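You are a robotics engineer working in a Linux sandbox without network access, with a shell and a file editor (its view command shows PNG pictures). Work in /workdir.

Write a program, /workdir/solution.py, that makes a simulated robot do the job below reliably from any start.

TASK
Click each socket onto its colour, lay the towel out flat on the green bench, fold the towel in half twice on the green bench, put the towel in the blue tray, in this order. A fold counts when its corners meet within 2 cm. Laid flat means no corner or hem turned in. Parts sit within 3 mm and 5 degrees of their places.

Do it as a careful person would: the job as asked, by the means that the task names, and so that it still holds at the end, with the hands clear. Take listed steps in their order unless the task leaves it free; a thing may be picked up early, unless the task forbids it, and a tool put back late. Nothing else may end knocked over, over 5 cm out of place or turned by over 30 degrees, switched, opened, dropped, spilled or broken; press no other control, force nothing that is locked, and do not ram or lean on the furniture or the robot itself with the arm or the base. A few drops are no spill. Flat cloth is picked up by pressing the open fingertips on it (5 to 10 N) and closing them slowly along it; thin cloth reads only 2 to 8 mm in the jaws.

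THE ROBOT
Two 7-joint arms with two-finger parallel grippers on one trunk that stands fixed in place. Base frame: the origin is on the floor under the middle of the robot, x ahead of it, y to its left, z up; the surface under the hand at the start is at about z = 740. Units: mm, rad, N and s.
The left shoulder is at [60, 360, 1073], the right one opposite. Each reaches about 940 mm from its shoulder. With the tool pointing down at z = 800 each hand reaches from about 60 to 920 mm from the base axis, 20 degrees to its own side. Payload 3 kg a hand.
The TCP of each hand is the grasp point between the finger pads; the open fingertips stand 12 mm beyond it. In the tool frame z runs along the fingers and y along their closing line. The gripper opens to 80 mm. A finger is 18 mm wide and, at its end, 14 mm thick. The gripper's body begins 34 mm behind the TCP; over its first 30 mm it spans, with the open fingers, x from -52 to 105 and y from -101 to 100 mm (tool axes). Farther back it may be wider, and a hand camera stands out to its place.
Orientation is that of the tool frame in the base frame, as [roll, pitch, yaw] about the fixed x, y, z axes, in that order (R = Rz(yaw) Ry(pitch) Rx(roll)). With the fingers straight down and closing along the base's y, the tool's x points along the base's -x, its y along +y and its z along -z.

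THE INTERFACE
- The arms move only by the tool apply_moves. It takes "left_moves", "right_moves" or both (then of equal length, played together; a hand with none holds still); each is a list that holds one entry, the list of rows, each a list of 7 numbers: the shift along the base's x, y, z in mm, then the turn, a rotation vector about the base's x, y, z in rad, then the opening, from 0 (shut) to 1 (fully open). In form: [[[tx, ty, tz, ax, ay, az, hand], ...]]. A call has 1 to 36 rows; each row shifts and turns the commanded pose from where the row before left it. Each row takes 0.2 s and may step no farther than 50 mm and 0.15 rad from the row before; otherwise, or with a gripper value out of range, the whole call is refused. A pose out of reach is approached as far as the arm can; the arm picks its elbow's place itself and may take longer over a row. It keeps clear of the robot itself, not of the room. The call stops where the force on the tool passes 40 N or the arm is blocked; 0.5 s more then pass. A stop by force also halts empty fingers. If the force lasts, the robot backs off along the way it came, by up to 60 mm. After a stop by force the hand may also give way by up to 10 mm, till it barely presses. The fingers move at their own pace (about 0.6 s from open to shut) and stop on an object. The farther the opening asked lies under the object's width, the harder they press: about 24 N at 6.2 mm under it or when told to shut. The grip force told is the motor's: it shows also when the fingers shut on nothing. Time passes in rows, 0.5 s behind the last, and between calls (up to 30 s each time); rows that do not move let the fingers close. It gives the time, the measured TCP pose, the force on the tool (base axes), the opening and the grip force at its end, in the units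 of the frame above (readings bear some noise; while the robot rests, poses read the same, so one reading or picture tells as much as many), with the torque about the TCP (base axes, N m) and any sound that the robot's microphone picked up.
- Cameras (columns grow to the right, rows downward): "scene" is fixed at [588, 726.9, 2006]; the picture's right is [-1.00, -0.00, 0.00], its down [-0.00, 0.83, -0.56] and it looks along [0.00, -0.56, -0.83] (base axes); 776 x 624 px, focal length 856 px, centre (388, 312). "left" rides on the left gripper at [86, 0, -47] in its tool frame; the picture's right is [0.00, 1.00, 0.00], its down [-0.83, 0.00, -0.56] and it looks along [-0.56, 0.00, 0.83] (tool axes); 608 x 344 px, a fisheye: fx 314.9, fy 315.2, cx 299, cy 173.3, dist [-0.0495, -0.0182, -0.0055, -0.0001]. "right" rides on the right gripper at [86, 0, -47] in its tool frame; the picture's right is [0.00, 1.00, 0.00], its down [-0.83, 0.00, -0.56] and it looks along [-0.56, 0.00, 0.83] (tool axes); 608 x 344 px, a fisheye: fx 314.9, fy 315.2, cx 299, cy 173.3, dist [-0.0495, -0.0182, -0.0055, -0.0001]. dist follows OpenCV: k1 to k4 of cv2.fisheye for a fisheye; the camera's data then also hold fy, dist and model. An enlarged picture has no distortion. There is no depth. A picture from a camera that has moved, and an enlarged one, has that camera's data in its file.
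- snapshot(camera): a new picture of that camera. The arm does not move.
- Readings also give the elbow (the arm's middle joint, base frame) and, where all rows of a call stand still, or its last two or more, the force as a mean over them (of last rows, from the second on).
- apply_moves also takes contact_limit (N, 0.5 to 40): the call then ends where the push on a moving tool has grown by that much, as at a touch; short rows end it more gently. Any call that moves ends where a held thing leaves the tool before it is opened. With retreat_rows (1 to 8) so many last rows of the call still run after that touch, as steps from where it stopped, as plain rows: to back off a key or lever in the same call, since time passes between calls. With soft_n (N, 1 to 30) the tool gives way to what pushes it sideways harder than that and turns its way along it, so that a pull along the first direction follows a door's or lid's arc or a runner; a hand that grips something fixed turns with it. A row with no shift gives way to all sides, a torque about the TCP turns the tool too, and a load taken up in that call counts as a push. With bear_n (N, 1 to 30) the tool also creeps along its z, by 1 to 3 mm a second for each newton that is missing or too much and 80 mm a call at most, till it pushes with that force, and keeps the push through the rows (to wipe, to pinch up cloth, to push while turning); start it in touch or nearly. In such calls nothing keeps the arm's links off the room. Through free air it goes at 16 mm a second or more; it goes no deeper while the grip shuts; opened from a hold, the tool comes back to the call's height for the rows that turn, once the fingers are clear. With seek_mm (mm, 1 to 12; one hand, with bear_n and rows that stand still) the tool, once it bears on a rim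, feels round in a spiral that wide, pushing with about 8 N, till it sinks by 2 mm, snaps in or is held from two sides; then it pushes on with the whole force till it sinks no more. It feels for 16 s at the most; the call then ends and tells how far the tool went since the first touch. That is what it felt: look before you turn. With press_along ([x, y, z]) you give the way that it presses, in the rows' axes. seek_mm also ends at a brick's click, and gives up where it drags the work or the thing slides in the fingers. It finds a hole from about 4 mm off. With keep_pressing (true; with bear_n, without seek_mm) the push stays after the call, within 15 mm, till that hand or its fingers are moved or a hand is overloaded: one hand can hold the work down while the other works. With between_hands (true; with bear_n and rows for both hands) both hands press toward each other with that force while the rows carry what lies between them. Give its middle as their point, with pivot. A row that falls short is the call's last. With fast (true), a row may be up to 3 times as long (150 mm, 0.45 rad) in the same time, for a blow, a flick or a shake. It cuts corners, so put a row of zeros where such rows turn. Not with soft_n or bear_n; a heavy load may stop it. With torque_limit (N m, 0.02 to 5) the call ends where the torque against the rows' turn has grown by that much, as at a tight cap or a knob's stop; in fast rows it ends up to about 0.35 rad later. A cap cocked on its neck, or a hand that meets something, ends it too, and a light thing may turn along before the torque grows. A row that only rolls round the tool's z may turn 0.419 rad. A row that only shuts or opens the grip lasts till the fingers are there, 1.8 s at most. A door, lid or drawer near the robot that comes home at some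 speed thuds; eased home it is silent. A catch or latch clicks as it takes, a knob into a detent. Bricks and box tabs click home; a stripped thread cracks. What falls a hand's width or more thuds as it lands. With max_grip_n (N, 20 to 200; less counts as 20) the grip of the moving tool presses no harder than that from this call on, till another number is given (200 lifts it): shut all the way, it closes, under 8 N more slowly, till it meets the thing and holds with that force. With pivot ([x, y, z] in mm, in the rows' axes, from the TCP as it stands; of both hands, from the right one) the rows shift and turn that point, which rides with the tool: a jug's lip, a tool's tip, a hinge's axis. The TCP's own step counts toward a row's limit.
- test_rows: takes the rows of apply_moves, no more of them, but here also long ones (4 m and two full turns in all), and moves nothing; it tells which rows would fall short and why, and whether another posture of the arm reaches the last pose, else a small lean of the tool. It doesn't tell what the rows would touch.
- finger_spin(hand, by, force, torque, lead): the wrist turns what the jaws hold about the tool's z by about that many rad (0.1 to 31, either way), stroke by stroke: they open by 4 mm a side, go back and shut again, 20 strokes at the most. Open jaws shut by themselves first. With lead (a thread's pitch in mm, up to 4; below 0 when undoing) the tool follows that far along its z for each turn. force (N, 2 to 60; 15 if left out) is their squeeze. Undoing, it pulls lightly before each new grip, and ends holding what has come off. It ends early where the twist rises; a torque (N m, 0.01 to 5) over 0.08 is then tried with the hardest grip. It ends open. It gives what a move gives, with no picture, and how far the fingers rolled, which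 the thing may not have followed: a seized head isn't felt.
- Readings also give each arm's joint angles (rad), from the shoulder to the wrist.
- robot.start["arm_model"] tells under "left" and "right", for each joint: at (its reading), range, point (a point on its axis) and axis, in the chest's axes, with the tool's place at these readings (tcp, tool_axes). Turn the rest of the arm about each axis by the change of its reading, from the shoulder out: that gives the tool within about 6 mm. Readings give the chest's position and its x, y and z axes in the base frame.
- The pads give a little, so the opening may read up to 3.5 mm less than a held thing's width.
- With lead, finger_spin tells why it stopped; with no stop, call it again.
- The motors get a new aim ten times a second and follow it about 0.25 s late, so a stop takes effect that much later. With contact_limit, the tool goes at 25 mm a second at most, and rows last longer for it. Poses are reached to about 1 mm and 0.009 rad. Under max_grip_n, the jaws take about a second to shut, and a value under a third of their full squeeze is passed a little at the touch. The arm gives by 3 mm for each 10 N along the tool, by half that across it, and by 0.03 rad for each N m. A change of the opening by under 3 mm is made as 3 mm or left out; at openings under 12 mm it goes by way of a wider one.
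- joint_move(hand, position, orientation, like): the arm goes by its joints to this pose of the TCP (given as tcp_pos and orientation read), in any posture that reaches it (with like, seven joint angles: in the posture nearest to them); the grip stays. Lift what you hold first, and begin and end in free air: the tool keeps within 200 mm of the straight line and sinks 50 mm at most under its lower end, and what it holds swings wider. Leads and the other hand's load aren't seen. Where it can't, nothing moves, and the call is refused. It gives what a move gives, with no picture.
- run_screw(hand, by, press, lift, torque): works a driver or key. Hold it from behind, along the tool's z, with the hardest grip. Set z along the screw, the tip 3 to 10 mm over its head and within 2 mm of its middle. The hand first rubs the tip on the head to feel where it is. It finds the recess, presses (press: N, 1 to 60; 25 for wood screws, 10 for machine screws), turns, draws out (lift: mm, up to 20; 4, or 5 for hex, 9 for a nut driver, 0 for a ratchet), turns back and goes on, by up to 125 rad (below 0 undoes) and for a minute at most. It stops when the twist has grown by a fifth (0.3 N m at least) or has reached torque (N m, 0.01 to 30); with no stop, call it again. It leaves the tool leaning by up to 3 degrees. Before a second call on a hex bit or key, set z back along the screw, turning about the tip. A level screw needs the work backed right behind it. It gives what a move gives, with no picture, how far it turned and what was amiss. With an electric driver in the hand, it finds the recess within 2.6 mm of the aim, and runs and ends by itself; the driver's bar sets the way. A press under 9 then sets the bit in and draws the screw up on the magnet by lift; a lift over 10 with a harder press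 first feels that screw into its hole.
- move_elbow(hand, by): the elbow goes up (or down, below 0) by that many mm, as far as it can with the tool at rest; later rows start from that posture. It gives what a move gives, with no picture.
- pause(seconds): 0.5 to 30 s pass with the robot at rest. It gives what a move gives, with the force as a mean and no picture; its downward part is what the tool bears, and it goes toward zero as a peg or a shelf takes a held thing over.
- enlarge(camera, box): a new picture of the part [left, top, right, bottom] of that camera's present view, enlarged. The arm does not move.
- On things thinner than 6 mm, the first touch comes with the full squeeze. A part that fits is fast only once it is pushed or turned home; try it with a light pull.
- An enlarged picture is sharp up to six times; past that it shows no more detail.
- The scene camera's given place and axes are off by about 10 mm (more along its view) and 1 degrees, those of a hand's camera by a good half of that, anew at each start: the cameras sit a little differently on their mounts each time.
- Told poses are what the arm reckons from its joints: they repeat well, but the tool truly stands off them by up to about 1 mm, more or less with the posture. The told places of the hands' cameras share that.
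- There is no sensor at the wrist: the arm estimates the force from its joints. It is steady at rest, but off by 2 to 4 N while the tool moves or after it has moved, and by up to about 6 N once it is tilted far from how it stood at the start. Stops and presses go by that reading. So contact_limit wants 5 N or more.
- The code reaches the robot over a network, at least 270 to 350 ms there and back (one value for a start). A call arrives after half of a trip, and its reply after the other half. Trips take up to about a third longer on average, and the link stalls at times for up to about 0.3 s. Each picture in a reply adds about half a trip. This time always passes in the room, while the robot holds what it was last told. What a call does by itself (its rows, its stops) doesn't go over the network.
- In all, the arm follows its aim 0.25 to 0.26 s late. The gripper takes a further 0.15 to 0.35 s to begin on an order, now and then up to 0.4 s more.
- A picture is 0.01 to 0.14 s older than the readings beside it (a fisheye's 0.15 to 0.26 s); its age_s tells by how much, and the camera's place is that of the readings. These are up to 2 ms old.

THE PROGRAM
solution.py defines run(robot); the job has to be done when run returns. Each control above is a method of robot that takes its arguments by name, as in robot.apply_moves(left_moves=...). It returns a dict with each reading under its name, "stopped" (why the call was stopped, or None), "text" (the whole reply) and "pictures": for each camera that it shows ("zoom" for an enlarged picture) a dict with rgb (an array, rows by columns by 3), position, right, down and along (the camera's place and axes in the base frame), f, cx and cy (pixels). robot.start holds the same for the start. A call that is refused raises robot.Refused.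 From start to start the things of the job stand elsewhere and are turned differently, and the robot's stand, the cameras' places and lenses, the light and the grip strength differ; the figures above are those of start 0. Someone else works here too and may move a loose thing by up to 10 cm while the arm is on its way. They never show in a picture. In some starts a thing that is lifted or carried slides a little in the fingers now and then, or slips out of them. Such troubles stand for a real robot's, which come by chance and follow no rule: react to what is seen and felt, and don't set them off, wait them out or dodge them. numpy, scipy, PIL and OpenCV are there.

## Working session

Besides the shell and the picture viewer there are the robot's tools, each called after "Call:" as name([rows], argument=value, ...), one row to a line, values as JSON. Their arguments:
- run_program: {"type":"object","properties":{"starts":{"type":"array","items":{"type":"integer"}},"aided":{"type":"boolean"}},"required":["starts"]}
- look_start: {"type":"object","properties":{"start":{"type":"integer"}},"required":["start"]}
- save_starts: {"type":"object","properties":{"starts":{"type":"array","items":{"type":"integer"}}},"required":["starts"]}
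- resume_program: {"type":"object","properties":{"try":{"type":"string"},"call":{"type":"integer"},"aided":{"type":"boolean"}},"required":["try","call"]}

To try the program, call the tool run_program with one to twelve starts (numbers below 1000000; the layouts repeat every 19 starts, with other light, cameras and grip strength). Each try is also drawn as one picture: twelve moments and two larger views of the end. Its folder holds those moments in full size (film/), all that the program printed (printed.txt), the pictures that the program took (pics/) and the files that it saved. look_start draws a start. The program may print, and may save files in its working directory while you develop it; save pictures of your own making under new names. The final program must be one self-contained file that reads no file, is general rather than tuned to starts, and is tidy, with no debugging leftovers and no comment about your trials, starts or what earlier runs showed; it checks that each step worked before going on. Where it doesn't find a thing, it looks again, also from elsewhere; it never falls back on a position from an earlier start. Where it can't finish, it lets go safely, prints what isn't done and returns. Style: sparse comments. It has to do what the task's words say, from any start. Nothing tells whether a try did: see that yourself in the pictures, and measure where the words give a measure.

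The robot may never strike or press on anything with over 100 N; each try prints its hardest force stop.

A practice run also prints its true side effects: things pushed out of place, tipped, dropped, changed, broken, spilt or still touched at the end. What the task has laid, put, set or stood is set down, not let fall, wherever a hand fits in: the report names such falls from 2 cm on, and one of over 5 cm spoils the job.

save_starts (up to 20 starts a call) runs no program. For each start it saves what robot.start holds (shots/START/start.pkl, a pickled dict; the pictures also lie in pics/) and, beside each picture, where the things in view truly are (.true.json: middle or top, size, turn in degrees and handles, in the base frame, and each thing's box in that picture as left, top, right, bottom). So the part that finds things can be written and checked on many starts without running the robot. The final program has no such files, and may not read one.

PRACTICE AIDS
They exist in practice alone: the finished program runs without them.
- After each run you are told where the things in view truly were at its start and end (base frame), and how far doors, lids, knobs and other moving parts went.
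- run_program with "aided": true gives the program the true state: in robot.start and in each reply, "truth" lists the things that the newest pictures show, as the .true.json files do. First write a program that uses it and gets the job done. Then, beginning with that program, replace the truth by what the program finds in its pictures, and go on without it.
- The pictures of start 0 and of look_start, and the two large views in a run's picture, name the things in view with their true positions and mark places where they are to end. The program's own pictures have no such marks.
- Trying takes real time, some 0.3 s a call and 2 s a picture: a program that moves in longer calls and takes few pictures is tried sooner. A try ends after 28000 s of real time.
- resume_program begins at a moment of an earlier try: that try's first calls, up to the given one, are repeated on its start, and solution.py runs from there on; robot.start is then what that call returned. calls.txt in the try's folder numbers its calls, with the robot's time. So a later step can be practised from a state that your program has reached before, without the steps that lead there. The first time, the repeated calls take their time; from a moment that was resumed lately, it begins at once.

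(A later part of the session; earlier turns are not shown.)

```bash
cd /workdir; cat src/80_towel_job.py
```

```text
# ---------------------------------------------------------------- spreading and folding the towel

TOUCH = BENCH + 14
HOVER = BENCH + 75
HANG = BENCH + 385
HELD = 0.8
FIRST_LAY, SECOND_LAY = way(np.radians(235)), way(np.radians(-50))


def lay_path(start, shift, drop):
    """The arc along which hanging cloth is laid down, so that its hem trails."""
    return [at(start + shift * np.sin(t) ** 1.18, TOUCH + 13 + (drop - 25) * max(np.cos(t), 0) ** 1.18)
            for t in np.linspace(0, np.pi / 2, 11)]


class TowelJob:
    """A station is a dict of (position, axes) for the hands at work."""

    def __init__(self, arms, rail, board):
        self.arms, self.tray = arms, Tray(arms)
        self.left_out = [rail.outline(10), board.outline(10)]
        self.left_limit = np.r_[rail.outline(), board.outline()][:, 1].min()
        sockets = [Socket(c, rail.seat(c), rail.up).hull(2) for c in range(8)]
        self.fixtures = np.concatenate(sockets + [np.linspace(rail.hull()[:4], rail.hull()[4:], 40).reshape(-1, 3),
                                                  board.rim(BOARD)])
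        self.near_edge = 315.0
        self.missed = []
        self.chance = np.random.default_rng(0)

    @property
    def middle(self):
        return np.array([self.near_edge + 220, self.left_limit - 262])

    def run(self):
        self.make_room()
        for attempts_left in range(4, -1, -1):
            try:
                self.put_in_tray(self.fold_again(self.fold_once(self.lay_flat())))
                return
            except Trouble as trouble:
                note("TROUBLE", trouble)
                self.let_go()
                if not attempts_left:
                    raise

    # -- looking

    def make_room(self):
        """Measures the bench, and slides the tray aside and square to it."""
        views = self.views_round(self.middle, 480)
        grid = Grid([100, self.left_limit - 480], [700, self.left_limit - 30], 2.0)
        maps = [view.flatten(grid, BENCH) for view in views]
        top = np.all([(np.maximum(bench_likeness(rgb), cloth_evidence(rgb)) > 0.4) | (free < 0.9) for rgb, free in maps], axis=0)
        self.near_edge = grid.xy[np.cumsum(top.mean(1) - 0.35).argmin(), 0, 0] + 2
        note("bench", self.near_edge, self.left_limit)
        self.arms.park("left")
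        self.tray.find((520, self.left_limit - 520))
        place = self.tray.place
        shift = np.array([self.middle[0] + 20, min(self.left_limit - 645, place.middle[1])]) - place.middle
        if abs(shift[0]) > 60 or shift[1] < -15 or abs(place.angle) > 0.15:
            self.tray.slide(shift, -place.angle)

    def views_round(self, middle, radius):
        arms, views = self.arms, []
        for far in HANDS:
            goals = {}
            for hand in HANDS:
                p, axes = arms.viewpoint(hand, at(middle, BENCH), -SIDE[hand] * (2.36 if hand == far else 0.9), 0, 500)
                goals[hand] = [(at(arms.tcp(hand), max(arms.tcp(hand)[2], BENCH + 120)),), (p, axes, 80)]
            arms.move(goals)
            views += [arms.look(hand, at(middle, BENCH), radius) for hand in HANDS]
        for hand in HANDS:
            arms.straighten(hand)
        return views

    def survey(self):
        for shift, radius in (((0, 0), 350), ((0, -150), 520), ((60, 150), 520)):
            towel = Towel(self.views_round(self.middle + shift, radius), self.middle + shift, self.left_out)
            note("STATE", towel.share, truth(self, towel), *([towel.lengths, towel.gaps, towel.astray] if towel.share > 0.05 else []))
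            if towel.share > 0.1:
                return towel
        raise Trouble("the towel was not found")

    # -- planning

    def possible(self, *stations, opening=50):
        """Whether the arms can take these stations, clear of each other and of the things about."""
        obstacles = np.r_[self.fixtures, self.tray.place.rim(RIM)] + 8 * UP
        for station in stations:
            for hand, (p, axes) in station.items():
                if (not in_reach(hand, p, axes) or wrist_angle(hand, p, lean_and_yaw(hand, p, axes)[3])[1] > 2.6
                        or p[2] < HOVER and clearance(p + 8 * UP, axes, opening, obstacles) < 7):
                    return False
            if len(station) == 2 and arms_apart(station) < 36:
                return False
        return True

    def within_bounds(self, corners, overhang=0.0):
        rim = np.linspace(corners, np.roll(corners, 1, 0), 12).reshape(-1, 2)
        return (corners[:, 0].min() > self.near_edge + 5 - overhang and corners[:, 1].max() < self.left_limit - 8
                and self.tray.place.outside(rim).min() > 5)

    # -- handling cloth

    def follow(self, *stations, step=45.0, **options):
        return self.arms.move({hand: [station[hand] for station in stations] for hand in stations[0]}, step, **options)

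    def holding(self):
        return [hand for hand in HANDS if self.arms.opening[hand] < 1 and self.arms.width(hand) > HELD]

    def carry(self, *stations, step=25.0):
        stopped = self.follow(*stations, step=step)
        if len(self.holding()) < len(stations[0]):
            raise Trouble("the towel slipped out of the fingers")
        if stopped or max(norm(self.arms.tcp(hand) - pose[0]) for hand, pose in stations[-1].items()) > 25:
            raise Trouble("a hand did not get through with the towel")

    def hover(self, station, opening):
        """Brings the hands over a station, each from its own side; a hand that is not needed keeps away."""
        arms, goals = self.arms, {}
        for hand in HANDS:
            here, side = arms.tcp(hand), SIDE[hand]
            p, axes = station.get(hand, (at((400, 560 * side), 0), tool()))
            wide = at((p[0], side * max(side * p[1], side * self.middle[1] + 200)), BENCH + (150 if hand in station else 330))
            if len(station) == 1 and hand in station and norm(here[:2] - p[:2]) < 400 and here[2] < BENCH + 200:
                wide = at((here + p) / 2, HOVER + 30)
            goals[hand] = [(at(here, max(here[2], HOVER + 30)),), (wide, axes, opening),
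                           (at(p, HOVER) if hand in station else wide,)]
        arms.travel(goals)

    def touch(self, station, opening):
        self.arms.travel({hand: [(at(p, TOUCH + 12), axes, opening)] for hand, (p, axes) in station.items()}, step=25)
        self.arms.move({hand: (at(p, TOUCH + 1),) for hand, (p, _) in station.items()}, step=5, contact_limit=9)

    def withdraw(self, hands):
        arms = self.arms
        apart = 50 * unit(at(arms.tcp("left") - arms.tcp("right"), 0)) * (len(hands) == 2)
        high = {hand: at(arms.tcp(hand), max(arms.tcp(hand)[2], HOVER + 15)) for hand in hands}
        arms.move({hand: [(p,), (p + SIDE[hand] * apart + 20 * UP,)] for hand, p in high.items()}, step=30)

    def check_unmoved(self, towel, station):
        for hand, (p, _) in station.items():
            if not towel.still_at(self.arms.look(hand, at(p, CLOTH), 60), p[:2]):
                note("MOVED", hand)
                return False
        return True

    def pinch(self, station, opening, tries=3):
        """Presses the open fingertips on the cloth and closes them; a hand that gets nothing tries wider."""
        arms = self.arms
        for more in range(tries):
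            wide = opening + 8 * more
            if more:
                arms.move({hand: [(at(p, TOUCH + 20),), (None, None, wide), ()] for hand, (p, _) in station.items()})
            self.touch(station, wide)
            arms.grip(station, [wide, *np.arange(wide, 0, -8), 0, 0, 0], bear_n=7 + more)
            if min(arms.now[hand + "_grip_force"] for hand in station) < 12:
                arms.grip(station, [0] * 4)
            note("pinched", [arms.width(hand) for hand in station])
            station = {hand: pose for hand, pose in station.items() if arms.width(hand) < HELD}
            if not station:
                return
        self.missed += [p[:2] for p, _ in station.values()]
        raise Trouble("the fingers missed the towel")

    def release(self, hands, ahead):
        """Opens the fingers and takes them up, out of the way of the pleat as it falls ahead."""
        self.arms.grip(hands, [30])
        self.arms.move({hand: [(self.arms.tcp(hand) + at(12 * ahead, 12),), (self.arms.tcp(hand) + at(25 * ahead, 45),)]
                        for hand in hands}, step=15)
        self.withdraw(hands)

    def let_go(self):
        """Gets the hands empty and clear after a mishap, laying down what they hold."""
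        arms, hands = self.arms, self.holding()
        if len(hands) == 1 and arms.tcp(hands[0])[2] > HOVER:
            try:
                return self.lay_by_one(hands[0])
            except Trouble:
                hands = self.holding()
        if hands:
            arms.move({hand: (at(arms.tcp(hand), min(arms.tcp(hand)[2], HOVER)),) for hand in hands})
            arms.move({hand: (at(arms.tcp(hand), TOUCH + 10),) for hand in hands}, step=5, contact_limit=9)
        arms.grip(HANDS, [40])
        self.withdraw(HANDS)

    # -- laying it flat

    def lay_flat(self):
        smoothed = []
        for _ in range(22):
            towel = self.survey()
            if towel.is_oblong(0, TOWEL, TOWEL, 10, 9) and self.within_bounds(towel.corners):
                return towel
            try:
                if towel.share > 0.86 and towel.is_oblong(0, TOWEL, TOWEL, 48, 48) and len(smoothed) < 3:
                    self.smooth(towel, smoothed)
                else:
                    smoothed = []
                    self.spread(towel)
            except Trouble as trouble:
                note("TROUBLE", trouble)
                self.let_go()
        raise Trouble("the towel would not lie flat")

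    def lay_ends(self, lay, span):
        """Where along x a lay of the whole towel begins and ends."""
        if lay > 0:
            return self.near_edge + 15, self.near_edge + 400
        far = next(x for x in np.arange(self.near_edge + 445, 0, -5.0)
                   if all(in_reach(hand, p, tool()) for hand, (p, _) in self.abreast(x, span, HANG).items()))
        return far, np.clip(far - 385, self.near_edge + 40, self.near_edge + 60)

    def abreast(self, x, span, z, axes=None):
        return {hand: (np.array([x, self.middle[1] + SIDE[hand] * span / 2, z]), axes and axes[hand]) for hand in HANDS}

    def plan_spread(self, towel, tips, style):
        """How to take two tips, one to a hand: the stations from the pinch till it hangs, and the way to lay along x."""
        line = tips["left"].xy - tips["right"].xy
        swing = wrap(np.pi / 2 - heading(line))
        lay = 1 if (towel.middle - tips["right"].xy) @ across(line) > 0 else -1
        behind, aside, closing, opening = style
        choices = {hand: [] for hand in HANDS}
        for hand, tip in tips.items():
            side = SIDE[hand]
            turn = swing + np.clip(wrap(heading([-lay, -side]) - heading(tip.inward) - swing), -1.2, 1.2)
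            p = at(tip.xy, TOUCH) + rot(heading(tip.inward) * UP - heading([-lay, -side]) * UP) @ [-lay * behind, -side * aside, 0]
            for flip in (0, np.pi):
                yaw = wrist_angle(hand, p, heading([-lay * np.cos(closing), -side * np.sin(closing)]) + flip - turn)[0]
                angle, strain = wrist_angle(hand, self.middle + [0, 150 * side], yaw + turn)
                if abs(angle - yaw - turn) < 0.1 and strain < 2.4 and self.possible({hand: (p, tool(yaw))}, opening=opening + 8):
                    choices[hand].append((strain, p, yaw, turn))
        for pair in sorted(product(*choices.values()), key=lambda pair: pair[0][0] + pair[1][0]):
            middle, half = (pair[0][1] + pair[1][1]) / 2, (pair[0][1] - pair[1][1]) / 2
            shrink = max(norm(half) - 12, 115) / norm(half) - 1
            stations = [{hand: (at(middle + t * (at(self.middle, 0) - middle), TOUCH + (HANG - TOUCH) * np.sqrt(t))
                                + SIDE[hand] * (1 + t * shrink) * rot(t * swing * UP) @ half, tool(yaw + t * turn))
                         for hand, (_, _, yaw, turn) in zip(HANDS, pair)} for t in np.linspace(0, 1, 7)]
            if self.possible(*stations, opening=opening):
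                return stations, lay
        return None

    def spread(self, towel):
        """Takes the towel by what seem to be neighbouring corners, or else by one tip, and lays it down afresh."""
        tips = towel.tips()
        worth = {tip: np.sqrt(tip.crisp) + 0.15 * self.chance.random()
                 - 0.5 * sum(norm(tip.xy - xy) < 40 for xy in self.missed[-4:]) for tip in tips}

        def merit(pair):
            line = pair[0].xy - pair[1].xy
            length = norm(line)
            return worth[pair[0]] + worth[pair[1]] + (length / 350 if length < TOWEL + 18 else 0) + 0.15 * line[1] / length

        style = STYLE(self, towel)
        pairs = [pair for pair in permutations(tips, 2) if norm(pair[0].xy - pair[1].xy) > 150 and (pair[0].xy - pair[1].xy)[1] > -90]
        for pair in sorted(pairs, key=merit, reverse=True)[:8]:
            plan = self.plan_spread(towel, dict(zip(HANDS, pair)), style)
            if plan:
                note("## spread", style, plan[1], [(t.xy, t.crisp, label(self, t)) for t in pair])
                return self.lay_by_two(*plan, style[3])
        for tip in sorted(tips, key=worth.get, reverse=True) + [Tip(towel.middle, way(0), 0)]:
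            for hand, turn in product(sorted(HANDS, key=lambda h: -SIDE[h] * tip.xy[1]), (0, np.pi, np.pi / 2, -np.pi / 2)):
                station = {hand: (at(tip.xy + 20 * tip.inward, TOUCH), tool(heading(tip.inward) + turn))}
                if self.possible(station):
                    note("## by one", hand, tip.xy, tip.crisp, label(self, tip))
                    self.hover(station, 44)
                    self.pinch(station, 44)
                    return self.lay_by_one(hand)
        raise Trouble("the towel is out of reach")

    def lay_by_two(self, stations, lay, opening):
        """Lifts the towel by two places, pulls it taut and draws it down onto the bench."""
        arms = self.arms
        self.hover(stations[0], opening)
        self.pinch(stations[0], opening, tries=2)
        self.carry({hand: (p + 30 * UP, axes) for hand, (p, axes) in stations[0].items()}, *stations[1:], step=40)
        taut = self.follow(self.abreast(self.middle[0], 425, HANG), step=4, contact_limit=5)
        span = norm(arms.tcp("left") - arms.tcp("right")) - (12 if taut else 0)
        note("taut", span, [arms.width(hand) for hand in HANDS])
        start, end = self.lay_ends(lay, span)
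        self.carry(self.abreast(start, span, HANG), step=30)
        self.carry(*(self.abreast(p[0], span, p[2]) for p in lay_path(np.array([start, 0]), np.array([end - start, 0]), TOWEL - 3)))
        self.release(HANDS, np.array([lay, 0.0]))

    def lay_by_one(self, hand):
        arms = self.arms
        arms.park(*(other for other in HANDS if other != hand))
        end = self.middle + [-150, 120 * SIDE[hand]]
        start = self.middle + [140, 20 * SIDE[hand]]
        self.carry({hand: (at(arms.tcp(hand), max(arms.tcp(hand)[2], BENCH + 200)),)}, {hand: (at(start, HANG + 40), tool())}, step=40)
        self.carry(*({hand: (p,)} for p in lay_path(start, end - start, TOWEL + 40)[1:]))
        self.release([hand], unit(end - start))

    def plan_drag(self, corners, k, length):
        """Where to press by side k in order to draw the towel that way, and how far it can go."""
        a, b = corners[k], corners[(k + 1) % 4]
        along = unit(b - a)
        out = -across(along)
        best = (0, None, None)
        for inside, lean in ((24, 0), (40, 0.15), (80, 0.15)):
            ends = [a + 48 * along - inside * out, b - 48 * along - inside * out]
            spots = [dict(zip(HANDS, sorted(ends, key=lambda xy: -xy[1] - 0.1 * xy[0])))]
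            for spot in spots + [{hand: sum(ends) / 2} for hand in sorted(HANDS, key=lambda h: -SIDE[h] * (a + b)[1])]:
                station = {}
                for hand, xy in spot.items():
                    yaw = min((wrist_angle(hand, xy, heading(out) + flip) for flip in (0, np.pi)), key=lambda w: w[1])[0]
                    station[hand] = (at(xy, TOUCH), rot(at(-lean * along * np.sign(out[0]) * np.sign(along[1]) * np.sign(out[0]), 0)) @ tool(yaw))
                reach = 0
                while reach < length and self.within_bounds(corners[[k, (k + 1) % 4]] + (reach + 10) * out, 25) and self.possible(
                        station, {hand: (p + at((reach + 10) * out, 0), axes) for hand, (p, axes) in station.items()}, opening=30):
                    reach += 10
                if reach > best[0] + 15:
                    best = (reach, station, reach * out)
                if best[0] >= length - 15:
                    return best[1:]
        return best[1:]

    def drag(self, corners, k, length):
        station, shift = self.plan_drag(corners, k, length)
        note("## drag", k, length, station and list(station), shift)
        if not station:
            return corners
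        self.hover(station, 30)
        self.touch(station, 30)
        count = int(np.ceil(norm(shift) / 10))
        rows = [[0] * 6 + [30 / 80]] * 2 + [[*shift / count, 0, 0, 0, 0, 30 / 80]] * count
        self.arms.play({hand: rows for hand in station}, bear_n=5)
        self.withdraw(station)
        return corners + shift

    def smooth(self, towel, smoothed):
        """Draws the towel to and fro over the bench, which rolls out hems and corners that are turned under."""
        lifts = np.array([towel.lift[towel.nearest == k].mean() for k in range(4)])
        short = np.maximum(TOWEL - 5 - (np.roll(towel.lengths, 1) + np.roll(towel.lengths, -1)) / 2, 0)
        gaps = np.maximum(towel.gaps - 5, 0)
        faults = gaps + np.roll(gaps, -1) + short * (0.5 + 0.5 * (lifts > np.roll(lifts, 2))) + 0.3 * towel.astray
        faults *= [0.4 ** sum(abs(normal @ other) > 0.7 for other in smoothed) for normal in towel.normals]
        worst = int(faults.argmax())
        if not self.within_bounds(towel.corners) and faults.max() < 8:
            worst = towel.facing(towel.corners.mean(0) - self.middle)
        smoothed.append(towel.normals[worst])
        note("faults", faults, lifts, towel.normals[worst])
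        off = (towel.corners.mean(0) - self.middle) @ towel.normals[worst]
        corners = self.drag(towel.corners, worst, max(80 - off, 40))
        off = (corners.mean(0) - self.middle) @ towel.normals[worst]
        self.drag(corners, (worst + 2) % 4, max(off + 20, 40))

    # -- folding

    def fold(self, towel, station, facing, lay, centre, both_layers=None):
        """Lifts the cloth by its middle line, so that the halves hang together, and lays it down with the fold ahead.

        The half that looks toward facing comes to lie beneath, with the fold toward lay.
        """
        turn = wrap(heading(lay) - heading(facing))
        middle = sum(p for p, _ in station.values())[:2] / 2
        arm = {hand: at(p[:2] - middle + 2 * unit(p[:2] - middle), 0) for hand, (p, _) in station.items()}
        drop = TOWEL / 2 - 4

        def held(p, share):
            return {hand: (p + rot(share * turn * UP) @ arm[hand], rot(share * turn * UP) @ axes) for hand, (_, axes) in station.items()}

        start = centre - 121 * lay
        swing = [held(at(middle + t * (start - middle), BENCH + drop + 23), t) for t in np.linspace(0, 1, 9)]
        down = [held(p, 1) for p in lay_path(start, 196 * lay, drop)]
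        if not self.possible(station, *swing[::2], down[-1]):
            raise Trouble("the towel lies where it cannot be folded")
        self.hover(station, 52)
        if not self.check_unmoved(towel, station):
            self.withdraw(HANDS)
            return False
        self.pinch(station, 52)
        note([self.arms.look(hand, self.arms.tcp(hand), 50).name for hand in HANDS if both_layers])
        self.carry(*swing)
        note("hangs", [self.arms.width(hand) for hand in HANDS], self.arms.look("scene", at(start, 850), 260).name, truth(self))
        self.carry(*down, step=20)
        self.release(HANDS, lay)
        return True

    def fold_once(self, towel):
        for _ in range(3):
            k = towel.facing([-1, 0])
            station = {}
            for hand, side in zip(HANDS, (k - 1, k + 1)):
                out = towel.normals[side % 4]
                station[hand] = (at(towel.on_side(side, -10 * SIDE[hand]) - 11 * out, TOUCH), tool(heading(-out)))
            note("## fold 1")
            folded = self.fold(towel, station, towel.normals[k], FIRST_LAY, self.middle + [10, 0])
            towel = self.survey()
            if folded:
                if not towel.is_oblong(towel.facing(FIRST_LAY), TOWEL + 1, TOWEL / 2, 13, 13):
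                    raise Trouble("the first fold is not neat")
                return towel
        raise Trouble("the towel does not lie still")

    def fold_again(self, strip):
        for _ in range(3):
            spine = strip.facing(FIRST_LAY)
            station = {}
            for hand, side, inside, lean in (("left", spine + 2, 7, 0.12), ("right", spine, 13, 0.06)):
                out = strip.normals[side % 4]
                station[hand] = (at(strip.on_side(side, 7 * SIDE[hand]) - inside * out, TOUCH), tool(heading(-out), -lean))
            note("## fold 2")
            folded = self.fold(strip, station, strip.normals[(spine + 1) % 4], SECOND_LAY, self.middle + [-40, 40], "left")
            strip = self.survey()
            if folded:
                if not strip.is_oblong(0, TOWEL / 2, TOWEL / 2, 15, 14):
                    raise Trouble("the second fold is not neat")
                return strip
        raise Trouble("the towel does not lie still")

    # -- into the tray

    def put_in_tray(self, packet):
        """Takes the folded towel by its fold and tows it over the rim, so that it stays flat."""
        arms, tray = self.arms, self.tray
        arms.park("left")
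        tray.find(tray.place.middle)
        k = packet.facing(SECOND_LAY)
        out = packet.normals[k]
        station = {"right": (at(packet.on_side(k) - 15 * out, TOUCH), rot(at(0.04 * across(out), 0)) @ tool(heading(out) + np.pi / 2))}
        note("## tow")
        self.hover(station, 40)
        if not self.check_unmoved(packet, station):
            raise Trouble("the towel was moved")
        self.touch(station, 40)
        # The inner finger stays put and pins the layers while the outer one sweeps the fold up to it.
        gaps = np.r_[[40] * 3, np.arange(36, 8, -4), [0] * 4]
        creep = np.r_[0, 0, -np.diff(np.maximum(gaps, 6))[:-1]] / 2
        arms.play({"right": [[*-c * out, 0, 0, 0, 0, gap / 80] for c, gap in zip(creep, gaps)]}, bear_n=8)
        arms.grip(["right"], [0] * 2)
        note("spine", arms.width("right"))
        into = min(np.r_[tray.place.axes.T, -tray.place.axes.T], key=lambda axis: axis[1])
        p = arms.tcp("right")
        tail, stations = p[:2] - 100 * out, []
        for q in [p + 12 * UP] + [at(tray.place.middle + along * into, TOUCH + height)
                                  for along, height in ((-260, 25), (-170, 60), (-60, 60), (40, 40), (66, 14))]:
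            for r in np.linspace(p, q, int(norm(q - p) / 20) + 2)[1:]:
                tail = r[:2] + 100 * unit(tail - r[:2])
                stations.append({"right": (r, tool(heading(r[:2] - tail) + np.pi / 2))})
            p = q
        self.carry(*stations)
        arms.grip(["right"], [30])
        arms.rise("right", BENCH + 120)
        self.check_in_tray()

    def check_in_tray(self):
        middle = self.tray.place.middle
        packet = Towel([self.tray.overlook(middle, yaw, -0.2, 240) for yaw in (0.3, 2.4)], middle, z=CLOTH + 5)
        note("IN TRAY", packet.share, truth(self, packet), *([packet.lengths, packet.gaps, packet.astray, self.tray.place.outside(packet.outline).max()] if packet.share > 0.05 else []))
        if packet.share < 0.2 or self.tray.place.outside(packet.outline).max() > 0 or not packet.is_oblong(0, TOWEL / 2, TOWEL / 2, 20, 18):
            raise Trouble("the towel does not lie neatly in the tray")

    def return_tray(self):
        if self.tray.place:
            self.arms.park("left")
            self.tray.find(self.tray.place.middle)
            self.tray.slide(-self.tray.moved, -self.tray.turned)
```

```bash
cd /workdir; cat src/75_tray.py; cat dev/xt.py dev/x11.py dev/hooks.py dev/build.sh dev/ld.py dev/pics.py dev/last.sh
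```

```text
# ---------------------------------------------------------------- the tray

TRAY = np.array([130.0, 130.0])
RIM = BENCH + 30


class Tray:
    """The tray, which the right hand slides aside for the towel's sake and later back."""

    def __init__(self, arms):
        self.arms = arms
        self.place = None
        self.moved, self.turned = np.zeros(2), 0.0

    def overlook(self, xy, yaw=0.9, pitch=0.4, radius=520):
        arms = self.arms
        p, axes = arms.viewpoint("right", at(xy, BENCH), yaw, pitch, 430)
        arms.move({"right": [(at(arms.tcp("right"), max(arms.tcp("right")[2], BENCH + 150)),), (p, axes, 80)]})
        return arms.look("right", at(xy, BENCH), radius)

    def find(self, xy):
        for shift in ((0, 0), (0, -200), (200, 0), (0, 300)):
            spot = np.array(xy) + shift
            for _ in range(3):
                view = self.overlook(spot)
                grid = Grid(spot - 420, spot + 420, 3.0)
                rgb, free = view.flatten(grid, RIM)
                place, score = grid.find_rectangle((likeness(rgb, 5) - bench_likeness(rgb)) * free, TRAY,
                                                   np.radians(np.arange(-45, 45, 1.0)))
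                note("tray", place.middle, place.angle * 57.3, score)
                if score < 0.22:
                    break
                if norm(place.middle - spot) < 90 and score > 0.35:
                    self.place = place
                    return view
                spot = place.middle
        raise Trouble("the tray was not found")

    def slide(self, shift, turn):
        """Slides it, then looks how far it went; tries again if that is not near enough."""
        arms = self.arms
        goal = self.moved + shift, self.turned + turn
        for _ in range(4):
            shift, turn, before = goal[0] - self.moved, goal[1] - self.turned, self.place
            if norm(shift) < 15 and abs(turn) < 0.12:
                return
            try:
                held = self.pull(shift, turn)
            except Trouble as trouble:
                note("TROUBLE", trouble)
                held = False
            arms.grip(["right"], [26])
            arms.rise("right", RIM + 100)
            self.find(before.middle + held * shift)
            arms.straighten("right")
            if held:
                self.moved = self.moved + self.place.middle - before.middle
                self.turned += turn + wrap(4 * (self.place.angle - before.angle - turn)) / 4
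        raise Trouble("the tray could not be slid into place")

    def pull(self, shift, turn):
        """Takes the tray by a wall and pulls it along; tells whether the wall was in the fingers."""
        arms, place = self.arms, self.place
        paths = []
        for normal, side in product(np.r_[place.axes.T, -place.axes.T], (1, -1)):
            arm, yaw = at(normal * (TRAY[0] - 2), 0), heading(normal) + side * np.pi / 2
            paths.append([(at(place.middle + t * shift, RIM - 6) + rot(t * t * turn * UP) @ arm, tool(yaw + t * t * turn))
                          for t in np.linspace(0, 1, 6)])
        path = min(paths, key=lambda path: max(abs(skeleton("right", *pose)[1] - 500) / 50
                                               + wrist_angle("right", pose[0], lean_and_yaw("right", *pose)[3])[1] for pose in path))
        p, axes = path[0]
        arms.go("right", (p + 120 * UP, axes, 26), (p + 30 * UP,))
        if arms.move({"right": (p,)}, step=5, contact_limit=9):
            return False
        arms.grip(["right"], [0] * 3)
        note("wall", arms.width("right"))
        if arms.width("right") < 0.8:
            return False
        arms.move({"right": [(p + UP, axes) for p, axes in path[1:]]}, step=15)
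        return True
def towel_truth(job):
    t=[t for t in (job.arms.robot.truth or []) if t['name']=='towel']
    return t[0] if t else None
def truth(job,towel=None):
    t=towel_truth(job)
    if not t: return ''
    C=np.array(t['own_corners']); D=np.linalg.norm(C[:,None]-C,axis=2)
    return 'open %.2f z %s d %s'%(t['lies_open'],(C[:,2]-740).astype(int).tolist(),[int(D[i,j]) for i,j in ((0,1),(1,2),(2,3),(3,0),(0,2),(1,3))])
def label(job,tip):
    t=towel_truth(job)
    if not t: return ''
    d=np.linalg.norm(np.array(t['own_corners'])[:,:2]-tip.xy,axis=1); return '%d:%d'%(d.argmin(),d.min())
STYLES=((15,15,1.571,40),(13,13,-0.785,44))
def STYLE(job,towel):
    return STYLES[int(job.variant%2)] if towel.share>0.45 else STYLES[1]
def run(robot):
    arms=Arms(robot); sj=SocketJob(arms); sj.find_rail(); sj.calibrate()
    job=TowelJob(arms,sj.rail,sj.board); job.variant=int(abs(arms.mounts['left'][0])*1e5)
    try:
        job.make_room()
        job.put_in_tray(job.fold_again(job.fold_once(job.lay_flat())))
    except Trouble as e: note('TROUBLE',e); print(e); job.let_go()
    job.return_tray(); arms.park(*HANDS)


# ======== development hooks
import pickle as _pk, time as _time, traceback as _tb
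_LOG = open('log.txt', 'w'); _N = [0, 0]; _T0 = _time.time()
def _fmt(x):
    if isinstance(x, np.ndarray): return str(np.round(x.astype(float), 2 if np.abs(x).max(initial=0) < 4 else 1).tolist()).replace(' ', '')
    if isinstance(x, (float, np.floating)): return '%.2f' % x
    if isinstance(x, (list, tuple)): return '(' + ' '.join(_fmt(y) for y in x) + ')'
    return str(x)
def note(*a): print(*[_fmt(x) for x in a], file=_LOG, flush=True)
class _Spy:
    def __init__(s, r): s._r = r; s.start = r.start; s.Refused = r.Refused; s.truth = r.start.get('truth'); s.pic = None
    def __getattr__(s, name):
        def call(**kw):
            out = getattr(s._r, name)(**kw); _N[0] += 1
            if out.get('truth'): s.truth = out['truth']
            if name == 'enlarge': s.pic = out['pictures']['zoom']
            elif name == 'test_rows': note('  #%d test' % _N[0], out['text'][:260].replace('\n', ' '))
            else:
                hs = [h for h in HANDS if h + '_moves' in kw or kw.get('hand') == h] or HANDS
                note('  #%d t=%.0f' % (_N[0], out['clock']), name if name != 'apply_moves' else len(kw[hs[0] + '_moves'][0]), {k: v for k, v in kw.items() if 'moves' not in k} or '',
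                     *[(h[0], np.array(out[h + '_tcp_pos']), np.round(out[h + '_wrist_force']).astype(int).tolist(), out[h + '_gripper_width'], round(out[h + '_grip_force'])) for h in hs],
                     (out['stopped'] or '')[:150], out.get('heard', '') or '')
            return out
        return call
_look = Arms.look
def _look2(self, camera, point, radius):
    import sys
    v = _look(self, camera, point, radius); _N[1] += 1; v.name = 'v%03d_%s' % (_N[1], sys._getframe(1).f_code.co_name.strip('<>'))
    pic = dict(self.robot.pic); pic['rgb'] = cv2.imencode('.png', pic['rgb'])[1]
    _pk.dump(dict(pic=pic, camera=camera, mount=self.mounts[camera].copy(), free=np.packbits(v.free > 0.5), truth=self.robot.truth,
                  now={k: x for k, x in self.now.items() if k not in ('pictures', 'arm_model')}), open(v.name + '.pkl', 'wb'))
    note('  #%d %s %s' % (_N[0], v.name, camera))
    return v
Arms.look = _look2
_run = run
def run(robot):
    try: _run(_Spy(robot))
    except Exception: note(_tb.format_exc()); print(_tb.format_exc()[-400:])
    note('real time', _time.time() - _T0)
#!/bin/bash
# build.sh [experiment.py] -> development build with hooks;  build.sh final -> clean file
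cd /workdir
if [ "$1" = final ]; then cat src/[0-9]*.py | grep -v '^ *note(' > solution.py; else cat src/[0-9]*.py $1 dev/hooks.py > solution.py; fi
python3 -c "import ast;ast.parse(open('solution.py').read())" && wc -l solution.py
import pickle,glob,os,sys,time
for f in sorted(glob.glob('/workdir/src/[0-9]*.py')): exec(compile(open(f).read(),f,'exec'))
def note(*a): print(*a)
np.set_printoptions(precision=2,suppress=True,linewidth=170)
def load(pat,mounts=None):
    out=[]
    for f in sorted(glob.glob('/workdir/runs/'+pat+'.pkl')):
        d=pickle.load(open(f,'rb'))
        if isinstance(d,dict):
            pic=d['pic']; pic['rgb']=cv2.imdecode(pic['rgb'],1); v=View(pic,d['camera'],mounts[d['camera']] if mounts else d['mount']); v.truth=d['truth']; v.now=d['now']
            v.free=np.unpackbits(d['free'])[:v.free.size].reshape(v.free.shape).astype(np.float32)
        else:
            pic,tr=d[:2]; cam='right' if ('R' in os.path.basename(f)) else 'left'
            v=View(pic,cam,mounts[cam] if mounts else np.zeros(6)); v.truth=tr
        v.name=f; out.append(v)
    return out
def montage(ims,cols,size,out='/workdir/dev/v.png'):
    ims=[cv2.resize(np.uint8(np.clip(i,0,255)),None,fx=size/max(i.shape[:2]),fy=size/max(i.shape[:2]),interpolation=cv2.INTER_AREA) for i in ims]
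    H=max(i.shape[0] for i in ims); W=max(i.shape[1] for i in ims)
    M=np.zeros((-(-len(ims)//cols)*H,cols*W,3),np.uint8)
    for k,im in enumerate(ims): M[k//cols*H:k//cols*H+im.shape[0],k%cols*W:k%cols*W+im.shape[1]]=im if im.ndim==3 else im[...,None]
    cv2.imwrite(out,M[:,:,::-1])
def dots(im,uv,col=(0,255,255),r=1):
    for p in np.clip(np.reshape(uv,(-1,2)),-999,9999): cv2.circle(im,(int(p[0]*16),int(p[1]*16)),int(r*16),col,-1,cv2.LINE_AA,4)
    return im
def surveys(run):
    vs=load(run+'/v*_survey'); return [vs[i:i+4] for i in range(0,len(vs)-3,4)]
def tw(v): return [t for t in v.truth if t['name']=='towel'][0]
def mid_of(vs):
    return np.mean([(v.p+v.axes[:,2]*(BENCH-v.p[2])/v.axes[2,2])[:2] for v in vs],0)
def draw(T,k=0,r=260,marks=True):
    im=np.uint8(T.maps[k][0]).copy(); g=T.grid
    if marks:
        dots(im,g.pixel(T.outline[::6]),(255,255,255),0.7)
        for t in T.tips(): dots(im,g.pixel(t.xy),(255,255,0),2.5)
        if T.views[-1].truth:
            for n,c in enumerate(tw(T.views[-1])['own_corners']):
                u=g.pixel(np.array(c)); cv2.circle(im,(int(u[0]),int(u[1])),7,(0,255,255),1)
    u=np.clip(g.pixel(T.box().middle).astype(int),r,760-r)
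    return im[u[1]-r:u[1]+r,u[0]-r:u[0]+r][::-1,::-1].copy()
exec(open('/workdir/dev/ld.py').read())
r=os.path.basename(sorted(glob.glob('/workdir/runs/*'))[-1])
ims=[]
for v in load(r+'/v*'):
    if v.name.endswith(tuple(x+'.pkl' for x in sys.argv[1].split(','))): ims.append(v.img)
for vs in surveys(r):
    T=Towel(vs,mid_of(vs)); ims+=[draw(T,1,r=210)]
montage(ims,4,int(sys.argv[2]) if len(sys.argv)>2 else 330)
#!/bin/bash
cd /workdir; date; d=$(ls -d runs/* | tail -1); echo $d; grep -vE '^ +[A-Za-z~^]|^straightened|joint_move|^  #[0-9]+ v[0-9]+_|\) +$' $d/log.txt | cut -c1-${1:-200} | sed 's/\.0\b//g'
```

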